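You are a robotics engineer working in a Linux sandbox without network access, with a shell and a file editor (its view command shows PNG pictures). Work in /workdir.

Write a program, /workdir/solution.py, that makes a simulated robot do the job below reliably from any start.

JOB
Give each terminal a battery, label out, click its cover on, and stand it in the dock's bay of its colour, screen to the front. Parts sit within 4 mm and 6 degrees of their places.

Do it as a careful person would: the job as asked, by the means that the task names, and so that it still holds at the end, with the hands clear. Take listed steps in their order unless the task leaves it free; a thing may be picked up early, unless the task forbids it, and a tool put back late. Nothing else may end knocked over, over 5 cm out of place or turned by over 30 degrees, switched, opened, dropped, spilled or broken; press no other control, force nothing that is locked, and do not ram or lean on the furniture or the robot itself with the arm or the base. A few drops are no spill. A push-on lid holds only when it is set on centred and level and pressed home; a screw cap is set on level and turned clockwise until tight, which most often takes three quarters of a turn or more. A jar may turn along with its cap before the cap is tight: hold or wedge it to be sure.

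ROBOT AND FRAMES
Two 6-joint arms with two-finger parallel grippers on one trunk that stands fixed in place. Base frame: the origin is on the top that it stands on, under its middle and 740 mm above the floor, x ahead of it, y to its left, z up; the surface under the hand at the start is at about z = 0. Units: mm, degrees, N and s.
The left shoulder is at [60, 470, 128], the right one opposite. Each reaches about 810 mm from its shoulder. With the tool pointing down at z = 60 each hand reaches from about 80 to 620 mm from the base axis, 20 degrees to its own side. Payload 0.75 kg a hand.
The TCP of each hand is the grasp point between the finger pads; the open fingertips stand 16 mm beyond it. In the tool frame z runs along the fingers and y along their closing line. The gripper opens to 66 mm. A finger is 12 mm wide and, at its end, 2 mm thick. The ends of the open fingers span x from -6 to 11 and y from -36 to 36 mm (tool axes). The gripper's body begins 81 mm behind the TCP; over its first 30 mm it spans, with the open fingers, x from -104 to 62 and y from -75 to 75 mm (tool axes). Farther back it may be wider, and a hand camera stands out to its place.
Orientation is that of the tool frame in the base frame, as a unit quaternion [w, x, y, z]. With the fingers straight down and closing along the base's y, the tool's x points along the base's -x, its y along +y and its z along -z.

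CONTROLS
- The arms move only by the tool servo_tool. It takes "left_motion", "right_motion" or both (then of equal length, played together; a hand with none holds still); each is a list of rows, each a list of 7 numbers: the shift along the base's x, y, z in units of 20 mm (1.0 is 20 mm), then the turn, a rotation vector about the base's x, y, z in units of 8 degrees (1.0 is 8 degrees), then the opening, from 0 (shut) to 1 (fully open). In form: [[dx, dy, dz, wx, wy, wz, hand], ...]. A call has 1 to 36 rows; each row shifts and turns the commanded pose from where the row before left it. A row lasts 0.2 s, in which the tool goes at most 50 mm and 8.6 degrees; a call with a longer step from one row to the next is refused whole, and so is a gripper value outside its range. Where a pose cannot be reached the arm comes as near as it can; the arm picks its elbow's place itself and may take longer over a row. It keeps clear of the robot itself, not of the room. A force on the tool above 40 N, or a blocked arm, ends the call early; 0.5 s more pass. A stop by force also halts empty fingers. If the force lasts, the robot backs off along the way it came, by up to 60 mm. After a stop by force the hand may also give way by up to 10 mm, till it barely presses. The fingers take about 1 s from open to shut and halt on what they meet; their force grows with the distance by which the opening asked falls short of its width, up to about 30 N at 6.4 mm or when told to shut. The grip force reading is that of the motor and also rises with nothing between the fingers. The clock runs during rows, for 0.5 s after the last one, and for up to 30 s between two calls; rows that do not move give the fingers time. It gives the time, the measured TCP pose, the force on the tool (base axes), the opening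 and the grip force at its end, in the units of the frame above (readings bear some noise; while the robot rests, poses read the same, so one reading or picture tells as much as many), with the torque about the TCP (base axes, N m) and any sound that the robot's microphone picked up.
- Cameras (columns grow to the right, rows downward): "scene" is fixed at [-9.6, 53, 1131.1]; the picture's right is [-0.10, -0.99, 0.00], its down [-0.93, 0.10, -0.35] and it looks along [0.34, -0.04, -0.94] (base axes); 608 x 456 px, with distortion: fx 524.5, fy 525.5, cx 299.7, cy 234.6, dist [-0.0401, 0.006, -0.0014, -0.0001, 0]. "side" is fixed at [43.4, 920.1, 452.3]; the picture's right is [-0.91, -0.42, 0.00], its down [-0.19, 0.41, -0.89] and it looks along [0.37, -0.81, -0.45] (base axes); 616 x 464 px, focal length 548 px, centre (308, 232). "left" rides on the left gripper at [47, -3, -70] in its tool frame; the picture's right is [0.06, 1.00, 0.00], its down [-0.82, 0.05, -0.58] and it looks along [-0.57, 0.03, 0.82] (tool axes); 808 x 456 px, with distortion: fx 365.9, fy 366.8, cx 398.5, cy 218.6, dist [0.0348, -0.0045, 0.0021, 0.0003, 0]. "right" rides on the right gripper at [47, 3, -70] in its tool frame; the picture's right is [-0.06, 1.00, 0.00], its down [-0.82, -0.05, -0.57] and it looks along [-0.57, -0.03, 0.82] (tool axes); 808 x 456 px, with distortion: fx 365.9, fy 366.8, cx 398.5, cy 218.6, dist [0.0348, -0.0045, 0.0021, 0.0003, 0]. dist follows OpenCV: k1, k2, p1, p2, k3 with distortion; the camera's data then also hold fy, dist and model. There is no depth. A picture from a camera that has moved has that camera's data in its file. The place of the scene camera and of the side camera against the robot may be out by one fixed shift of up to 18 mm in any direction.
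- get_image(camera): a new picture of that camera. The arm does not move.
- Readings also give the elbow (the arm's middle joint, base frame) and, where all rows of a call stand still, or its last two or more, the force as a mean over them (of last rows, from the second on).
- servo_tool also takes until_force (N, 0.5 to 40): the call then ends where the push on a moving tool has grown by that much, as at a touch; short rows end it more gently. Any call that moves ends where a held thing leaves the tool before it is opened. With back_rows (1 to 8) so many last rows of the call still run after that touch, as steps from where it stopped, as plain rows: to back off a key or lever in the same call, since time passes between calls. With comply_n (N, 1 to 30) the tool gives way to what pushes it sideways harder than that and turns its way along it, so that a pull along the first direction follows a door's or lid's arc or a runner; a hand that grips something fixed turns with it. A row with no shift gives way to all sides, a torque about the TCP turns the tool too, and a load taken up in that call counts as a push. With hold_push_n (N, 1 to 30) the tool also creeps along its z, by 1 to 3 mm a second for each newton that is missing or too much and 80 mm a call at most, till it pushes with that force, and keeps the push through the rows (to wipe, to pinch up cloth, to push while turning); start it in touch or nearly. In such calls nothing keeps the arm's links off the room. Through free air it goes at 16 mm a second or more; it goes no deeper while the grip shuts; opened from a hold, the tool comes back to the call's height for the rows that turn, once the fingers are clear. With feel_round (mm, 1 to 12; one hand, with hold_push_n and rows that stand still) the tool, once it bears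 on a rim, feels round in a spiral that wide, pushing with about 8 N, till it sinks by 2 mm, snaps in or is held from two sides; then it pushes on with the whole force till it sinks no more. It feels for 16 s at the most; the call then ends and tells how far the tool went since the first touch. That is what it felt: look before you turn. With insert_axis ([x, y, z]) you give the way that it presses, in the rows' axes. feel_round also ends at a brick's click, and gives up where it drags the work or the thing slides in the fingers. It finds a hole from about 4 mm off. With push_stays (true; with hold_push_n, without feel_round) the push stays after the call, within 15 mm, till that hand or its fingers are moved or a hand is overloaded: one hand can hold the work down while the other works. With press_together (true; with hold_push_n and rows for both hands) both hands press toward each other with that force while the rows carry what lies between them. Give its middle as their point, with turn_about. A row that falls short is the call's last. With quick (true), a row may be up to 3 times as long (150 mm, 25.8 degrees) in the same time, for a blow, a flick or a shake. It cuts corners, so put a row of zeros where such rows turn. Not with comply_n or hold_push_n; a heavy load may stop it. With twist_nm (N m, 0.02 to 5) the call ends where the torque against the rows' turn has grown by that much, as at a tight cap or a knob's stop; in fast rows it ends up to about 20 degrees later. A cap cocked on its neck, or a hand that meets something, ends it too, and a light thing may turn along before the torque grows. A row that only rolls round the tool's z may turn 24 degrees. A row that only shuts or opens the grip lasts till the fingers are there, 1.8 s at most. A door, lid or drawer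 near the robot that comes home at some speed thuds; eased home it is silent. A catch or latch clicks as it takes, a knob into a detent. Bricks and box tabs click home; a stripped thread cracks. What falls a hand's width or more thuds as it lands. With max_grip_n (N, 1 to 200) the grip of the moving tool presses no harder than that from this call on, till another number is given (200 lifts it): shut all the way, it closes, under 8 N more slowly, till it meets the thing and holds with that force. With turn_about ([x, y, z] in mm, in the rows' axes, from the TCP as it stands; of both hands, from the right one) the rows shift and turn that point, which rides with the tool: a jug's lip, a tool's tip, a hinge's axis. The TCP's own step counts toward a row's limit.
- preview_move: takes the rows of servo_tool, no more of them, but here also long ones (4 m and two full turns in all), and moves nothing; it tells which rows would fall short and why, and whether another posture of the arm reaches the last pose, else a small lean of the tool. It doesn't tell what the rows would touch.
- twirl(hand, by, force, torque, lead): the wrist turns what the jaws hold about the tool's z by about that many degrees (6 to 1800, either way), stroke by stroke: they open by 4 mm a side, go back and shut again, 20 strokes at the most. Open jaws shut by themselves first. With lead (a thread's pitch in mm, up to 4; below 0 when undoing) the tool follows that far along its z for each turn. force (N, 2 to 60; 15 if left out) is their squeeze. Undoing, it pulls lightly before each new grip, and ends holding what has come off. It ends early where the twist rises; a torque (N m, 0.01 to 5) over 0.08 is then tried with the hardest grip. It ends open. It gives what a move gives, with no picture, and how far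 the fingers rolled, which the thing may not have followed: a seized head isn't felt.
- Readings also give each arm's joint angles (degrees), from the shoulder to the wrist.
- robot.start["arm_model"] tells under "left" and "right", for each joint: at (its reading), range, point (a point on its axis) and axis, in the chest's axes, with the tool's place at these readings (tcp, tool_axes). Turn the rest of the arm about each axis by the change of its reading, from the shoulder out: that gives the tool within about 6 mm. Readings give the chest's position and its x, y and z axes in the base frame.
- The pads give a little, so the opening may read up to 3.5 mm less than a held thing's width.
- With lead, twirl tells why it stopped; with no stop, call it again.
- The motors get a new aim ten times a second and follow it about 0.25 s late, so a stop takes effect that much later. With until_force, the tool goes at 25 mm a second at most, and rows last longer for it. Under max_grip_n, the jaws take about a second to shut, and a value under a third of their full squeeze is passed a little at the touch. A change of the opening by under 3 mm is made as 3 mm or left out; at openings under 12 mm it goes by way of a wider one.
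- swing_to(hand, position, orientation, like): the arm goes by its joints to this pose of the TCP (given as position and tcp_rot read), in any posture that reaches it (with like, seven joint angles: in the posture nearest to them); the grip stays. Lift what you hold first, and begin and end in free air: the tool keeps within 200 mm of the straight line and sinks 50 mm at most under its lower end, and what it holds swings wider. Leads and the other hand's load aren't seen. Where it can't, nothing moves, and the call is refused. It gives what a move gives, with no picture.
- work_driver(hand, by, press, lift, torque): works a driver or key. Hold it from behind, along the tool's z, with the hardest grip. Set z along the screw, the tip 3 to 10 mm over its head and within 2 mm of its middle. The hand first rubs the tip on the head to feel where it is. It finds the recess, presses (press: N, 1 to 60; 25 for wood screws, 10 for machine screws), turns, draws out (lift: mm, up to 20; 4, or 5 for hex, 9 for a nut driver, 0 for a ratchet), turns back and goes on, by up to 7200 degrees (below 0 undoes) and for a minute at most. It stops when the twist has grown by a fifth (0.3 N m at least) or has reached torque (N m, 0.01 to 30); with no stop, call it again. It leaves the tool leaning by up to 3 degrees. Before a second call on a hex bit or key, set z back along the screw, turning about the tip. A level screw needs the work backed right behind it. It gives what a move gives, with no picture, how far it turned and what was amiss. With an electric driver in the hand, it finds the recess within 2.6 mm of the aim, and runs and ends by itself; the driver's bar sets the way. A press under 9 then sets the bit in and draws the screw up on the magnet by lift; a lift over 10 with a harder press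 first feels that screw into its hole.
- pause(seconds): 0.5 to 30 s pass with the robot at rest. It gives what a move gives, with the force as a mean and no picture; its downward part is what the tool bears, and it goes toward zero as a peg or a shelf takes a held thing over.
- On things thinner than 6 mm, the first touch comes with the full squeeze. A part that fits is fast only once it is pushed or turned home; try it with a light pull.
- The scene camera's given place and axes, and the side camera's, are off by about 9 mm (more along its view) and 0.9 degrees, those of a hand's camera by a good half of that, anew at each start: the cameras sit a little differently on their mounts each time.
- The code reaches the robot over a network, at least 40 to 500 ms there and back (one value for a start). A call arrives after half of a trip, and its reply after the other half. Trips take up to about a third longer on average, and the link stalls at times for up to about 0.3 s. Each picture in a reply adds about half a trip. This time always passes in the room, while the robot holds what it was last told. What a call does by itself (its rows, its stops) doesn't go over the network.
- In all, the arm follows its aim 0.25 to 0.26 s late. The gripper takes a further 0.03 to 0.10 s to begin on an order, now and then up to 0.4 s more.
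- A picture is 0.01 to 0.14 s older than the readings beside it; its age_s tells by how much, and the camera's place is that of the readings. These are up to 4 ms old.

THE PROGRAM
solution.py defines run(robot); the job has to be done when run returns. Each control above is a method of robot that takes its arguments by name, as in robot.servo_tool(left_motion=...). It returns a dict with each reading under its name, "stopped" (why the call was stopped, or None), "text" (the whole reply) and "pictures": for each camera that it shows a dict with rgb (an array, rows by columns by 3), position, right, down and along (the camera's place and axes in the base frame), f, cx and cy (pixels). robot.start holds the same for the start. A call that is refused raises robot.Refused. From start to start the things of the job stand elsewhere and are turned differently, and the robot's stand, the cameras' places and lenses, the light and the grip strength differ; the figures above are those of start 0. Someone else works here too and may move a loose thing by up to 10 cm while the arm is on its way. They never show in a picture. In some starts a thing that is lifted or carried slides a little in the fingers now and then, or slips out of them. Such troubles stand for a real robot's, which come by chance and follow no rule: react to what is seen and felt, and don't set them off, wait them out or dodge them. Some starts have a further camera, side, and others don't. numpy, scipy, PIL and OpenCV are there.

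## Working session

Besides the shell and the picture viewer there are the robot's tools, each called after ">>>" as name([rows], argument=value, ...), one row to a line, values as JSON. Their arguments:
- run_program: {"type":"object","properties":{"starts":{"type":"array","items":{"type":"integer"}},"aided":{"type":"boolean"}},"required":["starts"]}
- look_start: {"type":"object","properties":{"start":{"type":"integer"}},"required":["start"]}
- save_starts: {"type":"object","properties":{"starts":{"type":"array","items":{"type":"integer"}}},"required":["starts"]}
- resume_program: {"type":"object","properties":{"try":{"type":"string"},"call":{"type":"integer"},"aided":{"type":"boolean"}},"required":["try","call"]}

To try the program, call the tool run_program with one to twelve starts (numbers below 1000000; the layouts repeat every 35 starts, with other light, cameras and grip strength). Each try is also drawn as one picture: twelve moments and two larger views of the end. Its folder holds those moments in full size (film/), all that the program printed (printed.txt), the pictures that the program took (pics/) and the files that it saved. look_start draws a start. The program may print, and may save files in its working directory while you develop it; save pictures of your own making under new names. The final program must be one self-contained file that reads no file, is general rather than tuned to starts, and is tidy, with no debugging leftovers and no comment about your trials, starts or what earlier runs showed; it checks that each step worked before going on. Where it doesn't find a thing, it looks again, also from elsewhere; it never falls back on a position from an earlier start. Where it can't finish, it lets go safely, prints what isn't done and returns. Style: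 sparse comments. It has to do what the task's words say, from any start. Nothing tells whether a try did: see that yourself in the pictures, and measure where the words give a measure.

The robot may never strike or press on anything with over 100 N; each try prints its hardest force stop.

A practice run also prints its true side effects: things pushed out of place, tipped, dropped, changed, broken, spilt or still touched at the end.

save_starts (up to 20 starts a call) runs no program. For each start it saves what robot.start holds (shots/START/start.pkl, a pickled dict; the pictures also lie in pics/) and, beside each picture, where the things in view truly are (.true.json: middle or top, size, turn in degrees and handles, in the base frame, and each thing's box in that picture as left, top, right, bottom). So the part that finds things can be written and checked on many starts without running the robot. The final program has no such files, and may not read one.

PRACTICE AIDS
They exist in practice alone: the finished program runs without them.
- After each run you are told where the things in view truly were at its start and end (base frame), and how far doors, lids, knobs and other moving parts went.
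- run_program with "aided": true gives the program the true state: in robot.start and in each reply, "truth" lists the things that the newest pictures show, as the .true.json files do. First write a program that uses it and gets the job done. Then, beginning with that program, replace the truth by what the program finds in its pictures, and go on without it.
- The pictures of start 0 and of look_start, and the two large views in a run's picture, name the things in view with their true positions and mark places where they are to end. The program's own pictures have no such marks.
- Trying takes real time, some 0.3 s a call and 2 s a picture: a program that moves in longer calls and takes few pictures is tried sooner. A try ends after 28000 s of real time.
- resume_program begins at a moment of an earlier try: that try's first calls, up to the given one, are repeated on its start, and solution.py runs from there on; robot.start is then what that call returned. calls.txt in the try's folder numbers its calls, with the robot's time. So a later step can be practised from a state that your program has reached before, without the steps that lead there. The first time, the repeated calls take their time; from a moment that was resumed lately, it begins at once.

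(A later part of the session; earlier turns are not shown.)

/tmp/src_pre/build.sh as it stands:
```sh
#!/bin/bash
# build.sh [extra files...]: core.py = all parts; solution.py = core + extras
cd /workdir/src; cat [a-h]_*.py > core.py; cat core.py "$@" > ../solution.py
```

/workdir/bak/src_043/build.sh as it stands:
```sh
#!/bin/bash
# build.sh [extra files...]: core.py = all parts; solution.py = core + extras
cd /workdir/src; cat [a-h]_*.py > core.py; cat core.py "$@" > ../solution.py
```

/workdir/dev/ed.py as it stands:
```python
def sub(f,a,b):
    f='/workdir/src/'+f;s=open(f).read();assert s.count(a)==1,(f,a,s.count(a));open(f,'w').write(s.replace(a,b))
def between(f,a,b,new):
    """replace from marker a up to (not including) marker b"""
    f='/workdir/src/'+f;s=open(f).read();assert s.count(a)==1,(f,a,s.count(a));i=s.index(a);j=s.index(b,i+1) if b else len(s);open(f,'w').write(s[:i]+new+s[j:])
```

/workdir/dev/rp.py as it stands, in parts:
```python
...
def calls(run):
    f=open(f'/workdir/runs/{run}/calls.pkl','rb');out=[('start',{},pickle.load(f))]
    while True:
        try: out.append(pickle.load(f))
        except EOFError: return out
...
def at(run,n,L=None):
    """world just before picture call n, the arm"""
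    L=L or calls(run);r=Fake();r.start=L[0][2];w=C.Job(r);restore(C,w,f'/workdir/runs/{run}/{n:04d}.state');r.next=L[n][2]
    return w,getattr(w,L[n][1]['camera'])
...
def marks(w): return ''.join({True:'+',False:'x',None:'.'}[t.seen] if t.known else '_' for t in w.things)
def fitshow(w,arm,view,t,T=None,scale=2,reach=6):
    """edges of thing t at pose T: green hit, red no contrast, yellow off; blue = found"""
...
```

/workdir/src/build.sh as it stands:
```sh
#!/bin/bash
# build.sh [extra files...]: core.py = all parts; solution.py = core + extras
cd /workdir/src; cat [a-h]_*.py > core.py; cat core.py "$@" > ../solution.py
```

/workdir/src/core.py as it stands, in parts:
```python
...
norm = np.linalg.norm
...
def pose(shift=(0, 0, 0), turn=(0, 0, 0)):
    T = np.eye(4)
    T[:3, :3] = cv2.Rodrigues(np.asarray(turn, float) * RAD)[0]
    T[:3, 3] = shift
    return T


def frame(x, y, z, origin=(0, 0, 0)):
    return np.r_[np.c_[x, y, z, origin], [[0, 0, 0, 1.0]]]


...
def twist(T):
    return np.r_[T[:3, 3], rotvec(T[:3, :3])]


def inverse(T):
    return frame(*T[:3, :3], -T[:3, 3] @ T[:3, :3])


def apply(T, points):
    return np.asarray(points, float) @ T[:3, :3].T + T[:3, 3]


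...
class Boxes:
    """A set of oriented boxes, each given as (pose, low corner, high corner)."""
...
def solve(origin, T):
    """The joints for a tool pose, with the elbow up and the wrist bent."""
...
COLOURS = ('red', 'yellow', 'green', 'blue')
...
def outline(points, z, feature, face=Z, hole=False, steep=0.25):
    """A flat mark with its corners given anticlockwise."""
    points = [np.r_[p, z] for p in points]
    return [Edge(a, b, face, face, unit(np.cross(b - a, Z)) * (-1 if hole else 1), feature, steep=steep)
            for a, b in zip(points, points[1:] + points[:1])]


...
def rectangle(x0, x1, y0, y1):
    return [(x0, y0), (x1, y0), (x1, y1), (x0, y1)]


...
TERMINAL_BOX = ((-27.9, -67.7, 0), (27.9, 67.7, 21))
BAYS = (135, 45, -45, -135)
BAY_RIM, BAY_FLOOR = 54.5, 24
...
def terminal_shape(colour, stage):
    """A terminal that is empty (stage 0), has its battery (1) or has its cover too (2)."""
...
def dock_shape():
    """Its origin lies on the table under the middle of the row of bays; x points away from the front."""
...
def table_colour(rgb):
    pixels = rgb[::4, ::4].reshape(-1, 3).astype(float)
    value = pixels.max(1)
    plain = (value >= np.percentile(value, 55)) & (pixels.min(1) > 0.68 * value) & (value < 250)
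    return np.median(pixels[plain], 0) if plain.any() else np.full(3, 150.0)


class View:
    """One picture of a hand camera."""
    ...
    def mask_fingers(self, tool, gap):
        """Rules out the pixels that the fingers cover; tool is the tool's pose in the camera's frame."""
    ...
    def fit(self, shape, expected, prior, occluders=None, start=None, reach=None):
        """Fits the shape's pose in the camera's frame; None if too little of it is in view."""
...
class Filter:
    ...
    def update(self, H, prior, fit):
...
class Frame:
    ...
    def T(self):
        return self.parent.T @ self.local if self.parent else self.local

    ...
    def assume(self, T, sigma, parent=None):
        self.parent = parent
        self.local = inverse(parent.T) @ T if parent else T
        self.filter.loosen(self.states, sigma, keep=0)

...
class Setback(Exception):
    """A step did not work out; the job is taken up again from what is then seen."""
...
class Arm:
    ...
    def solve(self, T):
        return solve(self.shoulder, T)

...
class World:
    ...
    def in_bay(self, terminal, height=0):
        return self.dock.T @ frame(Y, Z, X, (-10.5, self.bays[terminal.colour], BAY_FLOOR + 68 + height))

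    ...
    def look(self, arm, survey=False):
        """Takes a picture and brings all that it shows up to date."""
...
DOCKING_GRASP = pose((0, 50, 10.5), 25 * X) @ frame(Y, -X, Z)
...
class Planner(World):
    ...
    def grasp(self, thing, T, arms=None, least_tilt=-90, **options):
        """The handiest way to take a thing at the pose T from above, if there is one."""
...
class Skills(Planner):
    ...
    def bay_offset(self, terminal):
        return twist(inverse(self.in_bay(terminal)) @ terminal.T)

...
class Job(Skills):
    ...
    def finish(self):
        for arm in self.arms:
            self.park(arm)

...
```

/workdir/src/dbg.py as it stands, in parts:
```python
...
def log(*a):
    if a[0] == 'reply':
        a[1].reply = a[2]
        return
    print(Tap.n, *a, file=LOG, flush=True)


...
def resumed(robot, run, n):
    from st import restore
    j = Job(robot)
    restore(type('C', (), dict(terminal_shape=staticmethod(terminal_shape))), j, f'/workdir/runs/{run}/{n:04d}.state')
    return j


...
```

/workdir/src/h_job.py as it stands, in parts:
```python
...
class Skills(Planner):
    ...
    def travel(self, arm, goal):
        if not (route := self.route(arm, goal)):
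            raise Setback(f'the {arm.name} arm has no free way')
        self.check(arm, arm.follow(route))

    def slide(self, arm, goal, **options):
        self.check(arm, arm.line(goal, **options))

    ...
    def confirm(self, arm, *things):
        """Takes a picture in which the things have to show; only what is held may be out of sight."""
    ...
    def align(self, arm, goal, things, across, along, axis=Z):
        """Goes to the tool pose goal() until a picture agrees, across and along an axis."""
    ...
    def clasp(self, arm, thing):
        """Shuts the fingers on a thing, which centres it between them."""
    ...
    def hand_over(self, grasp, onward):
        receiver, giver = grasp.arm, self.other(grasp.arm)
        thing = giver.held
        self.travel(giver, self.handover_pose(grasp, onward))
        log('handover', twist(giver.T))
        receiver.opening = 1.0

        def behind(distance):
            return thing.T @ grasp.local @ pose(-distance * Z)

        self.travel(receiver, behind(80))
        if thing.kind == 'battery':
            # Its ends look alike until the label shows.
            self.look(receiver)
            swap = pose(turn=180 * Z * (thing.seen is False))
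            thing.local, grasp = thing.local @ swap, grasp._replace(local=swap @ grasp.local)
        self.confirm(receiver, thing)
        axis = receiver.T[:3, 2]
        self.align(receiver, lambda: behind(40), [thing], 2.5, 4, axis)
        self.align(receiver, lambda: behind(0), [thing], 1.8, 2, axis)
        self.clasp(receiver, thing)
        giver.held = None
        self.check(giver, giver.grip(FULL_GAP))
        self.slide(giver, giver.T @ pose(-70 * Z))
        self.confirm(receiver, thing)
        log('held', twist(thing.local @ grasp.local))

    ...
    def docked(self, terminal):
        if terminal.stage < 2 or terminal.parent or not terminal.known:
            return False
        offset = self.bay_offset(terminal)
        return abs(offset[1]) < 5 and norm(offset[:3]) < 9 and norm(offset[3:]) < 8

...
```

View /workdir/tmp/m.png

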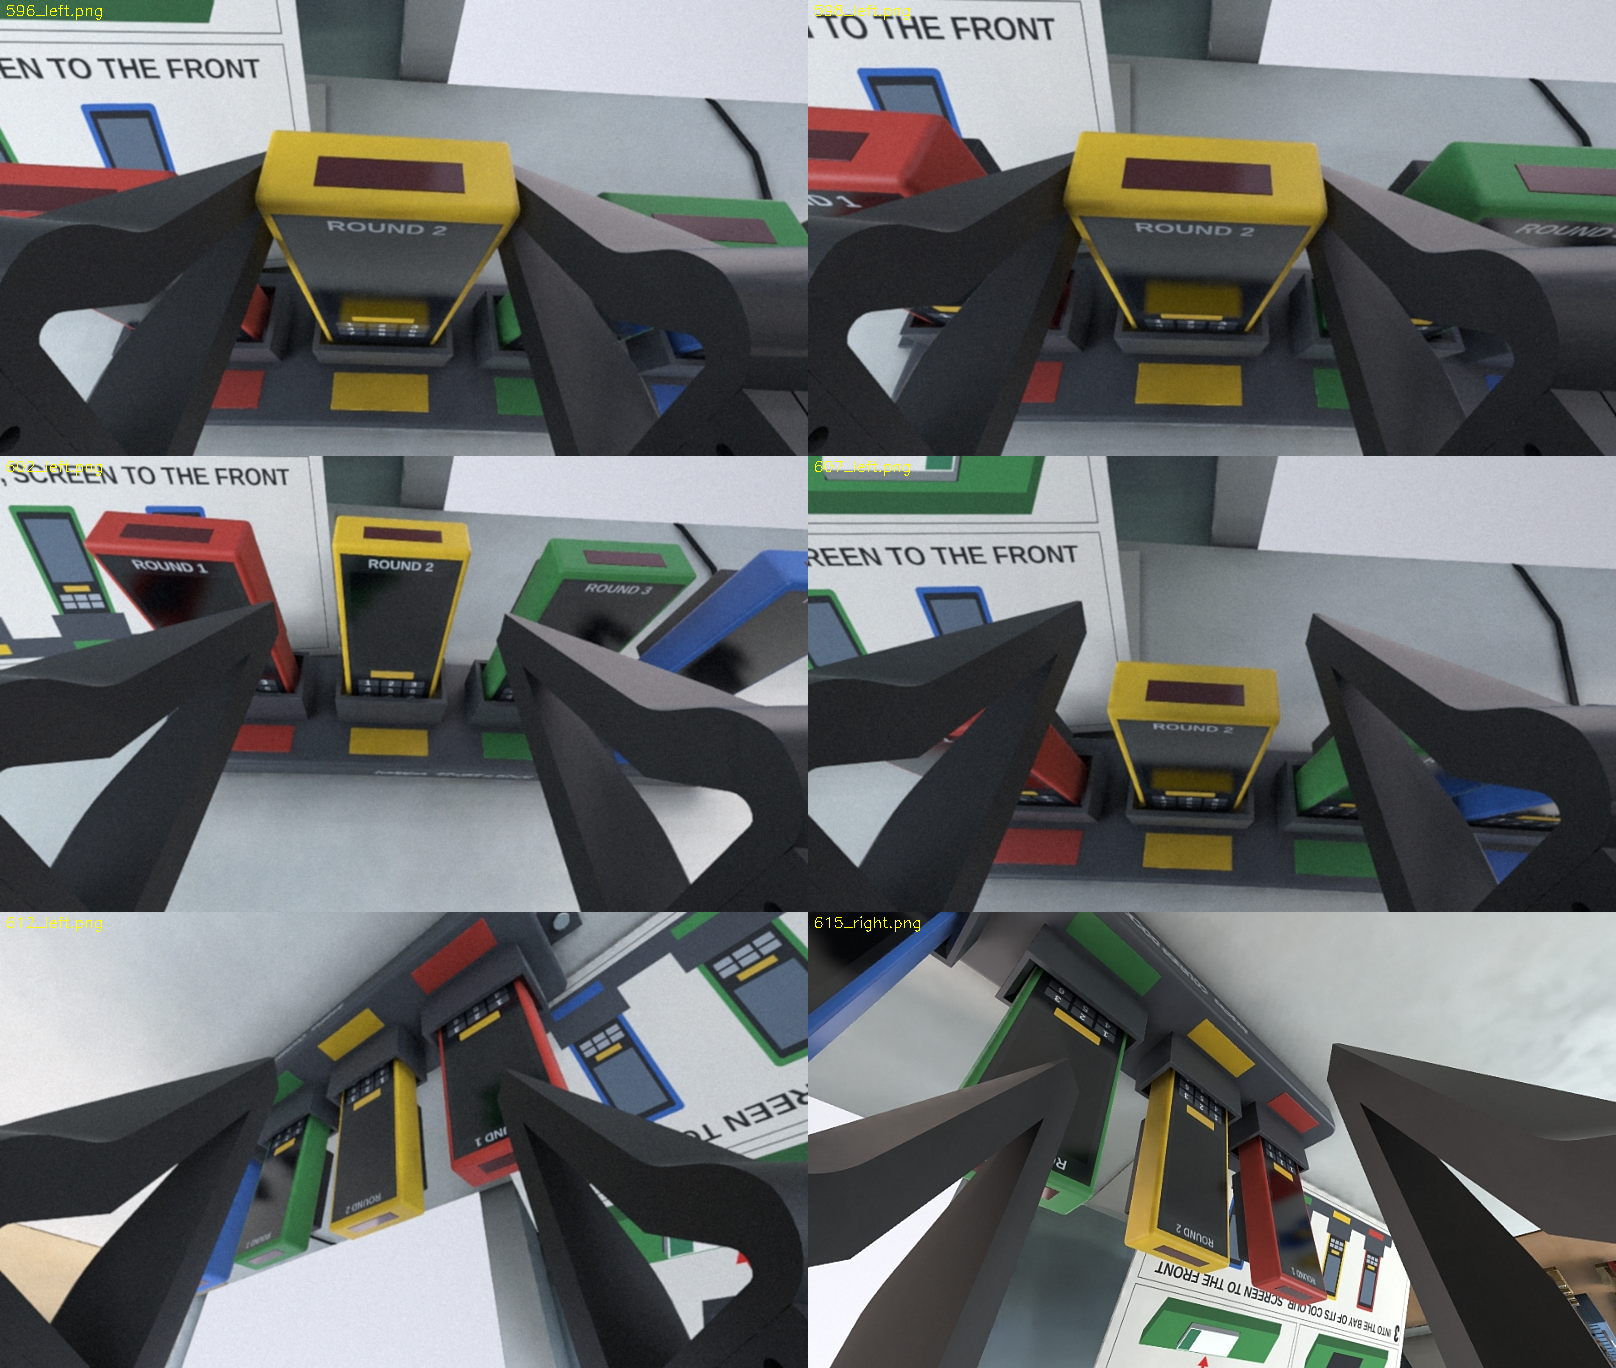

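```bash
cd /workdir; cat dev/draw.py; cat dev/st.py; cat py; cat > tmp/lean.py <<'E'
import sys, json
sys.path.insert(0,'/workdir/bak'); 
import importlib; S=importlib.import_module('solution_044'); globals().update(vars(S))
np.set_printoptions(precision=1, suppress=True, linewidth=200)
from scipy.optimize import minimize
def load(f):
    j=json.load(open(f+'.json')); j['rgb']=cv2.imread(f+'.png')[...,::-1].copy(); return j
D=pose((495,-12,0))
bays=dict(zip(COLOURS,BAYS))
dock=dock_shape()
for n in ['596_left','598_left','602_left','607_left','612_left','615_right']:
    p=load('/workdir/runs/044_start150/pics/'+n)
    v=View(p,table_colour(p['rgb']))
    C=frame(p['right'],p['down'],p['along'],p['position'])
    side=1 if 'left' in n else -1
    mount=pose((47.3, -2.9 * side, -70), (90 - 3.45 * side) * Z) @ pose(turn=-35.11 * X)
    v.mask_fingers(inverse(mount),56 if n<'6' else 66)
    # joint shape: dock + red + green upright
    rng=np.random.default_rng(0)
    best=None
    def inbay(c): return frame(Y,Z,X,(-10.5,bays[c],92))
    edges=[e for y in BAYS for e in outline(rectangle(-40.15, -21.85, y - 26.1, y + 26.1), BAY_FLOOR - 0.2, 'vivid')]
    for k in range(300):
        Cg=C@pose(rng.normal(0,5,3),rng.normal(0,3.5,3))
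        M=inverse(Cg)@D
        f=v.fit(dock,M,np.diag(np.square([20,20,20,5,5,5])),reach=20)
        if f and (best is None or f.quality*f.visible>best[0]): best=(f.quality*f.visible,M@pose(f.shift[:3],f.shift[3:]),f)
    Md=best[1]
    print(n,'dock q',round(best[2].quality,2),'vis',round(best[2].visible,2),'sd',np.sqrt(np.diag(best[2].covariance)))
    for c in COLOURS:
        sh=terminal_shape(c,2); b=None
        occ=Boxes([(Md,*s) for s in dock.solids])
        for k in range(40):
            M=Md@inbay(c)@pose(rng.normal(0,2,3),rng.normal(0,2.5,3))
            f=v.fit(sh,M,np.diag(np.square([8,8,8,6,6,6])),occ,reach=10)
            if f and (b is None or f.quality>b[0]): b=(f.quality,M@pose(f.shift[:3],f.shift[3:]),f)
        if b and b[0]>0.6: print('   ',c,round(b[0],2),twist(inverse(Md@inbay(c))@b[1]),'sd',np.sqrt(np.diag(b[2].covariance)))
E
./py tmp/lean.py
```

```text
import cv2,numpy as np
def overlay(C,w,arm,view):
    im=np.clip(view.rgb,0,255).astype(np.uint8)[...,::-1].copy()
    cs,_=cv2.findContours((view.clear<.5).astype(np.uint8),cv2.RETR_LIST,cv2.CHAIN_APPROX_SIMPLE);cv2.drawContours(im,cs,-1,(200,120,0),1)
    for t in w.things:
        if not t.known: continue
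        M=C.inverse(arm.camera)@t.T
        if np.linalg.norm(M[:3,3])>750: continue
        px=view.edge_points(t.shape,M,w.occluders(arm,t))[2]
        col=(0,255,0) if t.seen else (255,0,255) if t.seen is None else (0,0,255)
        for p in px: cv2.circle(im,tuple((p*8).astype(int)),7,col,-1,cv2.LINE_AA,3)
    return im
import pickle
def restore(C,w,path):
    s=pickle.load(open(path,'rb'));w.filter.P=s['P'].astype(float);w.bays=s['bays']
    byid={t.states[0]:t for t in w.things};w.things=[byid[d['states'][0]] for d in s['things']]
    for a,d in zip(w.arms,s['arms']):
        a.eye.local=d.pop('eye');h=d.pop('held');d.pop('robot',0);vars(a).update(d);a.held=None if h is None else w.things[h];a.correct(0)
    for t,d in zip(w.things,s['things']):
        p=d.pop('parent');vars(t).update(d);t.parent=p and getattr(w,p)
        if t.kind=='terminal': t.stage=min(t.stage,2);t.shape=C.terminal_shape(t.colour,t.stage)
    vars(w).update(s.get('more',{}))
#!/bin/bash
PYTHONPATH=$PYTHONPATH:/workdir/dev exec python3 "$@"
596_left dock q 0.91 vis 0.51 sd [1.  0.3 1.4 0.8 2.4 0.1]
    red 1.0 [ 0.6 -3.2  1.4 -4.   1.5  1.5] sd [8.  7.  5.6 5.2 3.4 5. ]
    yellow 0.76 [ 1.9 -0.7 -3.7 -2.8 -0.5 -1.1] sd [0.2 0.3 0.2 0.2 0.4 0.2]
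    green 0.73 [-0.9  1.  -0.9 -3.4  1.1  1.5] sd [5.5 6.2 3.9 3.6 3.1 4.3]
598_left dock q 0.91 vis 0.43 sd [1.1 0.2 1.6 0.7 2.8 0.1]
    red 1.0 [ 2.2 -1.4  3.2 -3.3  2.1  1.7] sd [3.4 5.7 4.7 3.8 1.8 2.2]
    yellow 0.97 [ 1.8  0.  -1.8 -1.2 -0.6 -1.2] sd [0.1 0.2 0.1 0.3 0.3 0.2]
    green 0.86 [-0.  -1.6  1.7  0.8 -0.2 -0.7] sd [4.  5.1 5.2 4.3 2.4 2.4]
602_left dock q 0.92 vis 0.6 sd [0.7 0.4 1.1 0.9 1.3 0.4]
    red 1.0 [ 1.7 -2.4  1.9 -0.8 -0.5 -0.2] sd [0.6 0.6 1.4 1.1 0.9 0.6]
    yellow 1.0 [ 1.4  0.2  3.1  4.3  0.1 -0.3] sd [0.1 0.2 0.5 0.8 0.7 0.2]
    green 0.84 [ 0.1 -1.1  2.9 -1.9 -1.5 -1.8] sd [0.9 0.8 1.8 1.3 1.2 0.8]
    blue 0.97 [-3.1 -1.3  2.3 -0.9 -1.3 -1.3] sd [5.1 4.  4.4 1.5 1.3 1.7]
607_left dock q 0.92 vis 0.69 sd [1.8 0.3 2.5 0.8 4.3 0.1]
    red 1.0 [ 2.6 -1.8  2.1 -2.7  0.2  3. ] sd [5.3 8.  5.3 4.1 2.3 4.2]
    yellow 1.0 [ 3.5  0.5  5.6  5.7 -0.  -2.2] sd [0.1 0.3 0.2 0.3 0.4 0.1]
    green 0.78 [ 2.6  0.5  4.   1.8 -0.1 -2.5] sd [5.4 8.  5.4 4.  2.  4.2]
612_left dock q 1.0 vis 0.61 sd [0.6 0.6 0.8 0.5 1.3 0.2]
    red 0.88 [ 0.3 -1.8  0.3  1.5  1.6  0.3] sd [0.6 0.6 0.5 1.2 2.  0.6]
    yellow 1.0 [1.5 0.5 3.  4.3 0.9 0.1] sd [1.8 1.1 2.5 1.1 1.9 0.9]
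    green 1.0 [ 0.6 -0.6  1.  -0.2 -1.1 -1.1] sd [1.9 0.9 1.5 0.5 0.9 0.6]
    blue 0.63 [ 5.7  0.1 -1.8  2.2  7.8  3.7] sd [3.9 1.2 1.6 0.5 1.6 1.2]
615_right dock q 1.0 vis 0.73 sd [0.6 0.4 0.8 0.3 1.  0.2]
    red 1.0 [ 0.3 -0.1 -1.  -1.8 -0.2  0.5] sd [1.8 0.8 1.4 0.5 0.9 0.6]
    yellow 1.0 [ 0.3  1.6  1.3  2.8 -0.8 -0.3] sd [1.5 0.9 2.2 1.  2.  0.8]
    green 0.97 [-0.3  1.  -0.7 -0.1  3.2 -0.4] sd [0.8 0.7 0.7 0.9 2.3 0.3]
    blue 1.0 [-0.2  0.6 -2.1 -0.4 -0.4 -0. ] sd [2.2 8.  7.8 5.9 5.9 1.3]
```

```bash
cd /workdir; cat dev/rp.py dev/ed.py; sed -n 1,80p src/h_job.py; sed -n 222,270p src/h_job.py; ls runs/042_start1065 | head -5; du -sh runs; df -h . | tail -1; nproc
```

```text
import sys,pickle,time,os;sys.path[:0]=['/workdir/src','/workdir/dev']
import core as C,numpy as np,cv2
from draw import overlay
np.set_printoptions(precision=1,suppress=True,linewidth=200)
class Fake:
    def get_image(s,camera): return s.next
def calls(run):
    f=open(f'/workdir/runs/{run}/calls.pkl','rb');out=[('start',{},pickle.load(f))]
    while True:
        try: out.append(pickle.load(f))
        except EOFError: return out
from st import restore
def at(run,n,L=None):
    """world just before picture call n, the arm"""
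    L=L or calls(run);r=Fake();r.start=L[0][2];w=C.Job(r);restore(C,w,f'/workdir/runs/{run}/{n:04d}.state');r.next=L[n][2]
    return w,getattr(w,L[n][1]['camera'])
def survey(run,each=None):
    L=calls(run);r=Fake();r.start=L[0][2];w=C.Job(r)
    for n,(name,k,rep) in enumerate(L):
        if name=='servo_tool':
            for a in w.arms: a.read(rep)
        elif name=='get_image':
            r.next=rep;w.n=n;arm=getattr(w,k['camera']);v=w.look(arm,survey=True)
            if each: each(w,arm,v,n)
    return w
def marks(w): return ''.join({True:'+',False:'x',None:'.'}[t.seen] if t.known else '_' for t in w.things)
def fitshow(w,arm,view,t,T=None,scale=2,reach=6):
    """edges of thing t at pose T: green hit, red no contrast, yellow off; blue = found"""
    M=C.inverse(arm.camera)@(t.T if T is None else T)
    i,pts,px,nm,al=view.edge_points(t.shape,M,w.occluders(arm,t));off,con=view.find_edges(t.shape.feature[i],px,nm,al,reach)
    im=cv2.resize(np.clip(view.rgb*1.3,0,255).astype(np.uint8)[...,::-1],None,fx=scale,fy=scale)
    for p,n,o,c in zip(px,nm,off,con):
        P=lambda q:tuple(((q+.5)*scale).astype(int))
        cv2.circle(im,P(p),2,(0,0,255) if c<.25 else (0,255,255) if abs(o)>2 else (0,255,0),-1)
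        if c>=.25 and abs(o)>2: cv2.circle(im,P(p+o*n),1,(255,80,0),-1)
    return im
def sub(f,a,b):
    f='/workdir/src/'+f;s=open(f).read();assert s.count(a)==1,(f,a,s.count(a));open(f,'w').write(s.replace(a,b))
def between(f,a,b,new):
    """replace from marker a up to (not including) marker b"""
    f='/workdir/src/'+f;s=open(f).read();assert s.count(a)==1,(f,a,s.count(a));i=s.index(a);j=s.index(b,i+1) if b else len(s);open(f,'w').write(s[:i]+new+s[j:])
# ---------------------------------------------------------------- skills

class Skills(Planner):
    """Single steps; each checks its result and raises Setback if it is amiss."""

    def check(self, arm, stopped):
        if stopped:
            raise Setback(f'{arm.name} arm: {stopped}')

    def travel(self, arm, goal):
        if not (route := self.route(arm, goal)):
            raise Setback(f'the {arm.name} arm has no free way')
        self.check(arm, arm.follow(route))

    def slide(self, arm, goal, **options):
        self.check(arm, arm.line(goal, **options))

    def parked(self, arm):
        return norm(arm.miss(self.home(arm))[0]) < 30

    def park(self, arm):
        if not self.parked(arm):
            if not self.route(arm, self.home(arm)):
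                self.travel(self.other(arm), self.home(self.other(arm)))
            self.travel(arm, self.home(arm))

    def confirm(self, arm, *things):
        """Takes a picture in which the things have to show; only what is held may be out of sight."""
        view = self.look(arm)
        for thing in things:
            if thing.seen is False or not (thing.seen or thing.parent):
                if not thing.parent and thing is not self.dock:
                    thing.lose()
                raise Setback(f'the {thing.name} is not where it was')
        return view

    def align(self, arm, goal, things, across, along, axis=Z):
        """Goes to the tool pose goal() until a picture agrees, across and along an axis."""
        for attempt in range(10):
            shift, turn = arm.miss(goal())
            if norm(np.cross(shift, axis)) > 20 or turn > 15:
                raise Setback(f'the {things[0].name} has moved')
            self.slide(arm, goal(), speed=15)
            self.confirm(arm, *things)
            shift, turn = arm.miss(goal())
            log('  align', shift, '%.1f' % turn)
            if max(norm(np.cross(shift, axis)) / across, abs(shift @ axis) / along, turn / 1.2) < 1 + 0.1 * attempt:
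                return
        raise Setback(f'the {arm.name} arm does not settle')

    def clasp(self, arm, thing):
        """Shuts the fingers on a thing, which centres it between them."""
        local = inverse(arm.T) @ thing.T
        across = local[:3, np.abs(local[1, :3]).argmax()]
        local[:3, :3] = pose(turn=np.cross(across, Y) * np.sign(across[1]) / RAD)[:3, :3] @ local[:3, :3]
        span = apply(local, thing.shape.surface)[:, 1]
        local[1, 3] -= (span.min() + span.max()) / 2
        self.check(arm, arm.grip(0))
        log('clasp', thing.name, arm.gap)
        if not -4.5 < arm.gap - np.ptp(span) < 2:
            raise Setback(f'the grip on the {thing.name} failed')
        thing.assume(arm.T @ local, (0.4, 1, 1, 1, 0.5, 0.5), arm)
        arm.held = thing

    def release(self, arm, T, sigma):
        thing, arm.held = arm.held, None
        thing.assume(T, sigma)
        self.check(arm, arm.grip(arm.gap + 9.5))

    def pick(self, thing, grasp):
        arm = grasp.arm

        def over(height):
            return above(thing.T, height) @ grasp.local

        log('pick', thing.name, arm.name, twist(thing.T), twist(grasp.local))
        self.park(self.other(arm))
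        arm.opening = grasp.gap / FULL_GAP
        self.travel(arm, over(HOVER))
        view = self.confirm(arm, thing)
        self.hand_over(opposite, self.home(opposite.arm))
        self.set_aside(opposite.arm)

    def bay_offset(self, terminal):
        return twist(inverse(self.in_bay(terminal)) @ terminal.T)

    def docked(self, terminal):
        if terminal.stage < 2 or terminal.parent or not terminal.known:
            return False
        offset = self.bay_offset(terminal)
        return abs(offset[1]) < 5 and norm(offset[:3]) < 9 and norm(offset[3:]) < 8

    def stand_in_bay(self, arm):
        terminal = arm.held

        def over(height):
            return self.in_bay(terminal, height) @ inverse(terminal.local)

        def sinks_to(height):
            self.slide(arm, over(height), speed=5, free=False)
            self.confirm(arm, self.dock, terminal)
            log('bay', height, self.bay_offset(terminal), arm.reply[f'{arm.name}_contact_force'])
            return self.bay_offset(terminal)[1] < height + 5

        self.park(self.other(arm))
        self.travel(arm, over(62))
        self.confirm(arm, self.dock, terminal)
        self.slide(arm, over(60))
        self.align(arm, lambda: over(47), [self.dock, terminal], 4, 5)
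        for _ in range(4):
            self.align(arm, lambda: over(36), [self.dock, terminal], 1.2, 3)
            if sinks_to(20) and sinks_to(-1):
                break
            self.slide(arm, raised(arm.T, 40 - self.bay_offset(terminal)[1]), speed=8)
        else:
            raise Setback(f'the {terminal.name} does not go into its bay')
        self.release(arm, self.in_bay(terminal), (1, 2, 1, 1.5, 1.5, 1.5))
        self.slide(arm, arm.T @ pose(-70 * Z))
        self.confirm(arm, self.dock, terminal)
        log('docked', self.bay_offset(terminal))
        if not self.docked(terminal):
            raise Setback(f'the {terminal.name} does not stand in its bay')


# ---------------------------------------------------------------- the job

# Views of the table, as arguments of over_table.
DOCK_VIEWS = ((48, 310, 290, -8, 0), (62, 300, 290, -5, -30), (35, 300, 310, -5, 35), (50, 260, 330, 10, 0))
TABLE_VIEWS = ((45, 220, 280, -20, 0), (60, 280, 280, -20, -45), (60, 280, 280, -20, -90), (30, 280, 280, -20, 0),
0004.jpg
0004.state
0007.jpg
0007.state
0010.jpg
34G	runs
/dev/vda        252G   37G   45G  46% /
2
```

```bash
cd /workdir; src/build.sh dbg.py; tail -3 solution.py
```

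```text
    except Exception:
        log(traceback.format_exc()); print(traceback.format_exc().strip().split('\n')[-1])
    print('calls', Tap.n, 'wall %.0f cpu %.0f' % (time.time() - t0, time.process_time()))
```

>>> run_program(starts=[150])

```text
start 150: the program ran to its end; ended at 1004 s after 519 calls; force stops 0; side effects: none; picture: runs/045_start150/film.png
truly, at the start (base frame, mm): red terminal middle [379.0, 235.0, 11.0], turned 90.0 degrees; battery pack middle [301.0, -151.0, 9.0], turned 60.0 degrees; yellow terminal middle [350.0, 492.0, 11.0], turned 146.0 degrees; battery pack middle [627.0, -412.0, 9.0], turned -46.0 degrees; green terminal middle [311.0, 70.0, 11.0], turned 121.0 degrees; battery pack middle [272.0, -59.0, 9.0], turned 122.0 degrees; blue terminal middle [381.0, 356.0, 11.0], turned 78.0 degrees; battery pack middle [212.0, -408.0, 9.0], turned 21.0 degrees; battery cover middle [402.0, -156.0, 6.0], turned 122.0 degrees; battery cover middle [411.0, -248.0, 6.0], turned -57.0 degrees; battery cover middle [296.0, -269.0, 6.0], turned -121.0 degrees; battery cover middle [436.0, -456.0, 6.0], turned -83.0 degrees; terminal leaflet middle [616.0, 295.0, 133.0], turned -83.0 degrees
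truly, at the end (base frame, mm): red terminal middle [495.0, 124.0, 92.0], turned 90.0 degrees; battery pack middle [502.0, 123.0, 103.0], turned 90.0 degrees; yellow terminal middle [495.0, 34.0, 92.0], turned 90.0 degrees; battery pack middle [505.0, -147.0, 103.0], turned 90.0 degrees; green terminal middle [495.0, -56.0, 92.0], turned 90.0 degrees; battery pack middle [503.0, -57.0, 103.0], turned 90.0 degrees; blue terminal middle [495.0, -146.0, 92.0], turned 90.0 degrees; battery pack middle [505.0, 34.0, 103.0], turned 90.0 degrees; battery cover middle [511.0, -56.0, 104.0], turned 90.0 degrees; battery cover middle [511.0, 124.0, 104.0], turned -90.0 degrees; battery cover middle [511.0, -146.0, 104.0], turned -90.0 degrees; battery cover middle [512.0, 34.0, 104.0], turned -90.0 degrees; terminal leaflet middle [616.0, 295.0, 133.0], turned -83.0 degrees
the cover is not where it was
calls 519 wall 1704 cpu 98
```

```bash
cd /workdir; grep -h "bay -1\|docked" runs/045*/log.txt; echo; ./py - <<'E'
import glob,re,numpy as np
np.set_printoptions(precision=1,suppress=True,linewidth=200)
H=[];D=[];F=[];names=[]
for f in sorted(glob.glob('runs/0[234]*/log.txt')):
    last=None
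    for l in open(f):
        v=[np.array(x.replace(',',' ').split(),float) for x in re.findall(r'\[([^\]]*)\]',l)] if ' bay -1' in l or ' docked [' in l else None
        if ' bay -1' in l: last=v
        elif ' docked [' in l and last: H.append(last[0]);F.append(last[1]);D.append(v[0]);names.append((f,l.split()[0]));last=None
H,D,F=map(np.array,(H,D,F));print(len(H))
for n,A in(('held',H),('force',F),('after',D)):
    print(n);print(np.percentile(A,[0,1,5,50,95,99,100],axis=0))
top=D[:,2]+np.radians(D[:,3])*68
print('top',np.percentile(top,[0,1,5,50,95,99,100]))
for i in np.argsort(-np.abs(top))[:8]: print(names[i],H[i],F[i],D[i],top[i].round(1))
E
```

```text
152 bay -1 [-0.5  1.2 -0.6 -0.2  0.3  0.4] [1.8, 2.7, 2.5]
155 docked [ 0.3 -1.6  0.4  0.8  0.3  0.1]
275 bay -1 [ 0.2 -0.5 -0.3  0.3 -0.2  0.1] [1.4, -0.9, 2.7]
278 docked [ 0.4 -1.   0.6  1.  -0.2  0.2]
391 bay -1 [ 0.3  2.2 -0.9 -0.3  0.3  0. ] [1.5, 1.0, 2.4]
394 docked [ 0.3 -1.5  0.6  0.9 -0.   0.1]
515 bay -1 [ 0.9 -1.2 -0.5  0.2 -0.2 -0.3] [-0.6, -0.2, 2.4]
518 docked [ 0.5 -0.9  0.8  1.5  0.   0.3]

298
held
[[-1.4 -2.5 -2.  -0.6 -1.  -0.6]
 [-1.2 -2.  -1.4 -0.5 -0.6 -0.5]
 [-1.1 -1.6 -1.2 -0.4 -0.4 -0.3]
 [-0.1 -0.6 -0.5  0.   0.   0. ]
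 [ 1.   1.6  0.4  0.4  0.6  0.3]
 [ 1.2  2.8  1.   0.7  0.7  0.4]
 [ 1.3  3.4  1.8  1.   0.9  0.5]]
force
[[-3.5 -7.7  0.3]
 [-1.7 -4.9  0.9]
 [-0.7 -3.5  1.2]
 [ 0.9  0.2  2.4]
 [ 2.6  2.9  3.7]
 [ 3.   4.2  4.3]
 [ 3.4  6.4  5.7]]
after
[[-1.1 -2.3 -0.9 -0.2 -1.3 -0.2]
 [-1.1 -2.1 -0.7  0.  -0.7 -0.1]
 [-1.  -1.5 -0.4  0.2 -0.4 -0.1]
 [-0.2 -1.   0.4  0.8  0.   0.1]
 [ 0.8 -0.5  1.1  1.5  0.4  0.3]
 [ 0.9 -0.3  1.3  1.8  0.8  0.3]
 [ 1.  -0.1  1.5  2.1  1.3  0.3]]
top [-0.9 -0.5 -0.   1.4  2.6  2.9  3.7]
('runs/027_start2/log.txt', '614') [-0.  -1.6 -0.5 -0.   0.2  0.3] [-0.2  0.9  1.8] [ 0.  -1.9  1.2  2.1  0.4  0.3] 3.7
('runs/027_start2/log.txt', '721') [ 1.   0.4 -0.6 -0.2 -0.2 -0.1] [ 0.2 -1.6  1.8] [ 0.6 -1.1  1.2  1.8  0.1  0.1] 3.3
('runs/029_start5/log.txt', '733') [ 0.1  0.7 -0.8 -0.1  0.3  0.4] [3.  2.3 2.7] [ 0.3 -1.9  1.2  1.8  0.   0.1] 3.3
('runs/031_start122/log.txt', '409') [ 0.5  0.8 -0.4  0.3  0.1  0.3] [ 3.1 -0.4  2.6] [-0.2 -1.6  1.1  1.5  0.3  0.3] 2.9
('runs/027_start85/log.txt', '295') [-0.8  0.8 -0.1 -0.  -0.5  0.3] [ 0.  -0.7  2.7] [-0.5 -1.2  1.2  1.4 -0.   0.2] 2.9
('runs/029_start5/log.txt', '608') [-0.8  1.8 -0.5 -0.2  0.4 -0. ] [1.3 2.8 2.7] [-0.7 -1.4  1.3  1.3  0.2  0.3] 2.8
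('runs/042_start1131/log.txt', '256') [ 0.  -1.3 -0.3  0.1 -0.3  0.2] [ 1.2 -1.1  3.4] [ 0.1 -1.1  1.3  1.3  0.1  0.2] 2.8
('runs/027_start2/log.txt', '468') [-0.   1.6 -0.4  0.2 -0.2  0.1] [ 0.7 -1.1  2.3] [ 0.1 -1.3  0.7  1.8  0.3  0.2] 2.8
```

```bash
cd /workdir; cat > tmp/lean2.py <<'E'
from rp import *
import json
L=calls('045_start150')
def load(f):
    j=json.load(open(f+'.json')); j['rgb']=cv2.imread(f+'.png')[...,::-1].copy(); return j
for sig in [(1,2,1,1.5,1.5,1.5),(1,2,2,3,1,1),(1,1.5,2,2.5,1,1)]:
  for pic in ('602_left',None):
    w,arm=at('045_start150',518,L)
    t=[t for t in w.terminals if t.colour=='yellow'][0]
    t.assume(w.in_bay(t),sig)
    if pic: w.robot.next={'pictures':{'left':load('runs/044_start150/pics/'+pic)}}; arm.reported=None
    if pic:
        p=w.robot.next['pictures']['left']; p0=L[518][2]['pictures']['left']
        arm.reported=np.array(L[517][2]['left_position'])+np.array(p['position'])-np.array(p0['position'])
    orig=C.View.fit
    def fit(s,shape,*a,**k):
        f=orig(s,shape,*a,**k)
        if shape is t.shape and f: print('   fit',f.shift,round(f.quality,2),round(f.shift@np.linalg.solve(a[1],f.shift),1))
        return f
    C.View.fit=fit
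    v=w.look(arm); C.View.fit=orig
    print(sig,pic,marks(w),w.bay_offset(t),[w.bay_offset(x) for x in w.terminals if x is not t])
    if pic and sig[3]==1.5: cv2.imwrite('tmp/a.png',fitshow(w,arm,v,t))
E
./py tmp/lean2.py
```

```text
   fit [ 0.4 -0.3  1.9  1.5  0.7  0.1] 0.22 4.1
   fit [ 0.7 -6.6  1.7  1.2 -0.1  0. ] 0.65 5.0
(1, 2, 1, 1.5, 1.5, 1.5) 602_left +++++ [ 0.6 -6.7  1.5  1.2 -0.1  0.1] [array([ 0.5, -0.6,  1.5,  0.2, -0.2,  0.3]), array([ 0.5, -0.8,  0.9,  0.4,  0.4,  0.1]), array([ 0.1, -1.2,  0.4,  0.9, -0.5,  0. ])]
   fit [ 0.5 -0.9  0.8  1.6  0.   0.2] 0.96 2.0
(1, 2, 1, 1.5, 1.5, 1.5) None +++++ [ 0.5 -0.9  0.8  1.5  0.   0.3] [array([ 0.5, -0.5,  1.5,  0.1, -0.2,  0.3]), array([ 0.5, -0.8,  0.9,  0.4,  0.4,  0.1]), array([ 0.3, -1.4,  0.7,  0.9, -0.4,  0. ])]
   fit [0.7 0.5 3.9 4.9 0.1 0.1] 0.96 6.6
(1, 2, 2, 3, 1, 1) 602_left +++++ [0.5 0.3 3.7 4.9 0.  0.2] [array([ 0.5, -0.6,  1.5,  0.2, -0.2,  0.3]), array([ 0.5, -0.8,  0.9,  0.4,  0.4,  0.1]), array([ 0.1, -1.2,  0.4,  0.9, -0.5,  0. ])]
   fit [ 0.5 -0.9  0.8  1.8  0.   0.2] 0.96 0.9
(1, 2, 2, 3, 1, 1) None +++++ [ 0.4 -1.   0.7  1.7  0.   0.3] [array([ 0.5, -0.5,  1.5,  0.1, -0.2,  0.3]), array([ 0.5, -0.8,  0.9,  0.4,  0.4,  0.1]), array([ 0.3, -1.4,  0.7,  0.9, -0.4,  0. ])]
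   fit [0.7 0.6 3.9 4.8 0.  0.1] 0.98 7.7
(1, 1.5, 2, 2.5, 1, 1) 602_left +++++ [0.6 0.4 3.8 4.7 0.  0.2] [array([ 0.5, -0.6,  1.5,  0.2, -0.2,  0.3]), array([ 0.5, -0.8,  0.9,  0.4,  0.4,  0.1]), array([ 0.1, -1.2,  0.4,  0.9, -0.5,  0. ])]
   fit [ 0.5 -0.9  0.8  1.7  0.   0.2] 0.96 1.2
(1, 1.5, 2, 2.5, 1, 1) None +++++ [ 0.5 -0.9  0.8  1.6  0.   0.3] [array([ 0.5, -0.5,  1.4,  0.1, -0.2,  0.3]), array([ 0.5, -0.8,  0.9,  0.4,  0.4,  0.1]), array([ 0.3, -1.4,  0.7,  0.9, -0.4,  0. ])]
```

```bash
cd /workdir; grep -n "def hand_over" -A30 src/h_job.py; ./py - <<'E'
from ed import *
sub('h_job.py','''        axis = receiver.T[:3, 2]
        self.align(receiver, lambda: behind(40), [thing], 2.5, 4, axis)
        self.align(receiver, lambda: behind(0), [thing], 1.8, 2, axis)
        self.clasp(receiver, thing)
''','''        self.close_in(receiver, thing, grasp.local)
''')
sub('h_job.py','''    def release(self, arm, T, sigma):
''','''    def close_in(self, arm, thing, local):
        """Goes ahead along the fingers to a grasp and shuts them."""
        axis = arm.T[:3, 2]
        self.align(arm, lambda: thing.T @ local @ pose(-40 * Z), [thing], 2.5, 4, axis)
        self.align(arm, lambda: thing.T @ local, [thing], 1.8, 2, axis)
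        self.clasp(arm, thing)

    def release(self, arm, T, sigma):
''')
between('h_job.py','''        self.release(arm, self.in_bay(terminal), (1, 2, 1, 1.5, 1.5, 1.5))''','''

# ---------------------------------------------------------------- the job''','''        self.leave_standing(arm)

    def leave_standing(self, arm):
        """Lets a terminal go in its bay; if it tips against the bay's wall, sets it upright again."""
        terminal = arm.held
        for tries_left in (2, 1, 0):
            self.release(arm, self.in_bay(terminal), (1, 1.5, 2.5, 3, 1, 1))
            self.slide(arm, arm.T @ pose(-70 * Z))
            self.confirm(arm, self.dock, terminal)
            log('docked', self.bay_offset(terminal))
            if not self.docked(terminal):
                raise Setback(f'the {terminal.name} does not stand in its bay')
            top = apply(inverse(self.in_bay(terminal)) @ terminal.T, TERMINAL_BOX[1] * Y)
            if abs(top[2]) < 6 or not tries_left:
                return
            print(f'the {terminal.name} leans')
            self.close_in(arm, terminal, DOCKING_GRASP)
            self.slide(arm, self.in_bay(terminal, -1) @ inverse(terminal.local), speed=5, free=False)
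''')
E
grep -n "def hand_over" -A26 src/h_job.py
```

```text
192:    def hand_over(self, grasp, onward):
193-        receiver, giver = grasp.arm, self.other(grasp.arm)
194-        thing = giver.held
195-        self.travel(giver, self.handover_pose(grasp, onward))
196-        log('handover', twist(giver.T))
197-        receiver.opening = 1.0
198-
199-        def behind(distance):
200-            return thing.T @ grasp.local @ pose(-distance * Z)
201-
202-        self.travel(receiver, behind(80))
203-        if thing.kind == 'battery':
204-            # Its ends look alike until the label shows.
205-            self.look(receiver)
206-            swap = pose(turn=180 * Z * (thing.seen is False))
207-            thing.local, grasp = thing.local @ swap, grasp._replace(local=swap @ grasp.local)
208-        self.confirm(receiver, thing)
209-        axis = receiver.T[:3, 2]
210-        self.align(receiver, lambda: behind(40), [thing], 2.5, 4, axis)
211-        self.align(receiver, lambda: behind(0), [thing], 1.8, 2, axis)
212-        self.clasp(receiver, thing)
213-        giver.held = None
214-        self.check(giver, giver.grip(FULL_GAP))
215-        self.slide(giver, giver.T @ pose(-70 * Z))
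216-        self.confirm(receiver, thing)
217-        log('held', twist(thing.local @ grasp.local))
218-
219-    def turn_over(self, thing, grasp):
220-        self.pick(thing, grasp)
221-        opposite = self.opposite_grasp(grasp.arm)
222-        self.hand_over(opposite, self.home(opposite.arm))
199:    def hand_over(self, grasp, onward):
200-        receiver, giver = grasp.arm, self.other(grasp.arm)
201-        thing = giver.held
202-        self.travel(giver, self.handover_pose(grasp, onward))
203-        log('handover', twist(giver.T))
204-        receiver.opening = 1.0
205-
206-        def behind(distance):
207-            return thing.T @ grasp.local @ pose(-distance * Z)
208-
209-        self.travel(receiver, behind(80))
210-        if thing.kind == 'battery':
211-            # Its ends look alike until the label shows.
212-            self.look(receiver)
213-            swap = pose(turn=180 * Z * (thing.seen is False))
214-            thing.local, grasp = thing.local @ swap, grasp._replace(local=swap @ grasp.local)
215-        self.confirm(receiver, thing)
216-        self.close_in(receiver, thing, grasp.local)
217-        giver.held = None
218-        self.check(giver, giver.grip(FULL_GAP))
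219-        self.slide(giver, giver.T @ pose(-70 * Z))
220-        self.confirm(receiver, thing)
221-        log('held', twist(thing.local @ grasp.local))
222-
223-    def turn_over(self, thing, grasp):
224-        self.pick(thing, grasp)
225-        opposite = self.opposite_grasp(grasp.arm)
```

```bash
cd /workdir; ./py - <<'E'
from ed import *
sub('h_job.py','''        receiver.opening = 1.0

        def behind(distance):
            return thing.T @ grasp.local @ pose(-distance * Z)

        self.travel(receiver, behind(80))
''','''        receiver.opening = 1.0
        self.travel(receiver, thing.T @ grasp.local @ pose(-80 * Z))
''')
E
src/build.sh dbg.py
cat > tmp/lean3.py <<'E'
from rp import *
import glob
C.log=lambda *a:None
R=[]
for f in sorted(glob.glob('runs/0[34]*/log.txt'))+sorted(glob.glob('runs/029*/log.txt'))+sorted(glob.glob('runs/027*/log.txt')):
    run=f.split('/')[1]
    ns=[int(l.split()[0]) for l in open(f) if ' docked [' in l]
    if not ns: continue
    try: L=calls(run)
    except Exception as e: print(run,e); continue
    for n in ns:
        try:
            w,arm=at(run,n,L)
            t=min((t for t in w.terminals if t.stage==2 and t.known),key=lambda t:np.linalg.norm((t.T-arm.T)[:3,3]))
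            t.assume(w.in_bay(t),(1,1.5,2.5,3,1,1))
            w.things=[x for x in w.things if x.known]
            v=w.look(arm)
        except Exception as e: print(run,n,repr(e)); break
        top=C.apply(C.inverse(w.in_bay(t))@t.T,C.TERMINAL_BOX[1]*C.Y)[2]
        R.append((run,n,t.seen,w.docked(t),top,w.bay_offset(t)))
print(len(R),'unseen',[r for r in R if not r[2] or not r[3]])
print(np.percentile([r[4] for r in R],[0,1,5,50,95,99,100]))
print(np.percentile([r[5] for r in R],[0,1,5,50,95,99,100],axis=0))
for r in sorted(R,key=lambda r:-abs(r[4]))[:6]: print(r)
E
time ./py tmp/lean3.py
```

```text
254 unseen []
[-1.  -0.5  0.   1.6  2.7  3.3  4. ]
[[-1.1 -2.1 -1.3 -0.2 -0.7 -0.2]
 [-1.1 -1.9 -1.   0.  -0.6 -0.1]
 [-1.  -1.5 -0.6  0.2 -0.4 -0.1]
 [-0.2 -1.   0.4  0.9  0.   0.1]
 [ 0.8 -0.4  1.1  1.7  0.4  0.2]
 [ 0.9 -0.2  1.4  2.   0.6  0.3]
 [ 1.1  0.2  1.6  2.4  1.1  0.3]]
('027_start2', 614, True, np.True_, np.float64(3.9800614192018546), array([ 0. , -1.9,  1.1,  2.4,  0.2,  0.3]))
('029_start5', 733, True, np.True_, np.float64(3.478456733737089), array([ 0.2, -1.6,  1.1,  2. ,  0. ,  0. ]))
('027_start2', 721, True, np.True_, np.float64(3.4227434856155123), array([ 0.6, -0.9,  1.1,  1.9,  0.1,  0.1]))
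('031_start122', 409, True, np.True_, np.float64(3.161270463563702), array([-0.2, -1.6,  1.1,  1.7,  0.2,  0.2]))
('029_start5', 608, True, np.True_, np.float64(3.02030828235674), array([-0.6, -1.1,  1.5,  1.3,  0.1,  0.2]))
('042_start1131', 256, True, np.True_, np.float64(3.0107401061438823), array([ 0. , -1.1,  1.3,  1.4,  0. ,  0.2]))
real	1m34.407s
user	0m57.857s
sys	0m27.503s
```

```bash
cd /workdir; for r in 045_start150 042_start1065 042_start1131 042_start1087 041_start133 041_start85; do echo $r $(grep "bay -1" runs/$r/log.txt | cut -d' ' -f1); done
./py - <<'E'
from rp import *
T={}
for run in '045_start150 042_start1065 042_start1131 042_start1087 041_start133 041_start85'.split():
    L=calls(run)
    for l in open(f'runs/{run}/log.txt'):
        if 'bay -1' in l:
            n=int(l.split()[0]); T[run,n]=(L[n-1][2]['time_s'],L[n][1]['camera'])
print(T)
open('src/t_lean.py','w').write(f'''
CASES = {T!r}


def main(robot):
    (run, n), (t, name) = min(CASES.items(), key=lambda c: abs(c[1][0] - robot.start['time_s']))
    log(run, n, t, robot.start['time_s'])
    start = pickle.load(open(f'/workdir/runs/{{run}}/calls.pkl', 'rb'))
    now, robot.start = robot.start, start
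    j = resumed(robot, run, n)
    arm = getattr(j, name)
    terminal = arm.held
    j.look(arm)
    foot = j.in_bay(terminal, -1) @ pose((0, -68, 21))
    j.slide(arm, foot @ pose((0, 0, -0.5), 5.5 * X) @ inverse(foot) @ j.in_bay(terminal, -1) @ inverse(terminal.local), speed=3, free=False)
    j.look(arm)
    print('leaning', j.bay_offset(terminal), arm.reply[name + '_contact_force'])
    j.leave_standing(arm)
    print('after', j.bay_offset(terminal))
    j.finish()
''')
E
src/build.sh dbg.py t_lean.py
```

```text
045_start150 152 275 391 515
042_start1065 160 274 385 501
042_start1131 132 253 357 473
042_start1087 149 275 387 505
041_start133 187 295 412 525
041_start85 119 243 359 491
{('045_start150', 152): (299.9, 'right'), ('045_start150', 275): (524.4, 'left'), ('045_start150', 391): (748.6, 'right'), ('045_start150', 515): (991.6, 'left'), ('042_start1065', 160): (238.8, 'right'), ('042_start1065', 274): (390.1, 'left'), ('042_start1065', 385): (555.6, 'right'), ('042_start1065', 501): (715.2, 'left'), ('042_start1131', 132): (262.9, 'right'), ('042_start1131', 253): (486.1, 'left'), ('042_start1131', 357): (693.9, 'right'), ('042_start1131', 473): (911.6, 'left'), ('042_start1087', 149): (265.3, 'right'), ('042_start1087', 275): (457.5, 'left'), ('042_start1087', 387): (644.1, 'right'), ('042_start1087', 505): (840.0, 'left'), ('041_start133', 187): (337.1, 'right'), ('041_start133', 295): (502.7, 'left'), ('041_start133', 412): (703.5, 'right'), ('041_start133', 525): (899.8, 'left'), ('041_start85', 119): (201.9, 'right'), ('041_start85', 243): (364.2, 'left'), ('041_start85', 359): (535.1, 'right'), ('041_start85', 491): (717.0, 'left')}
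```

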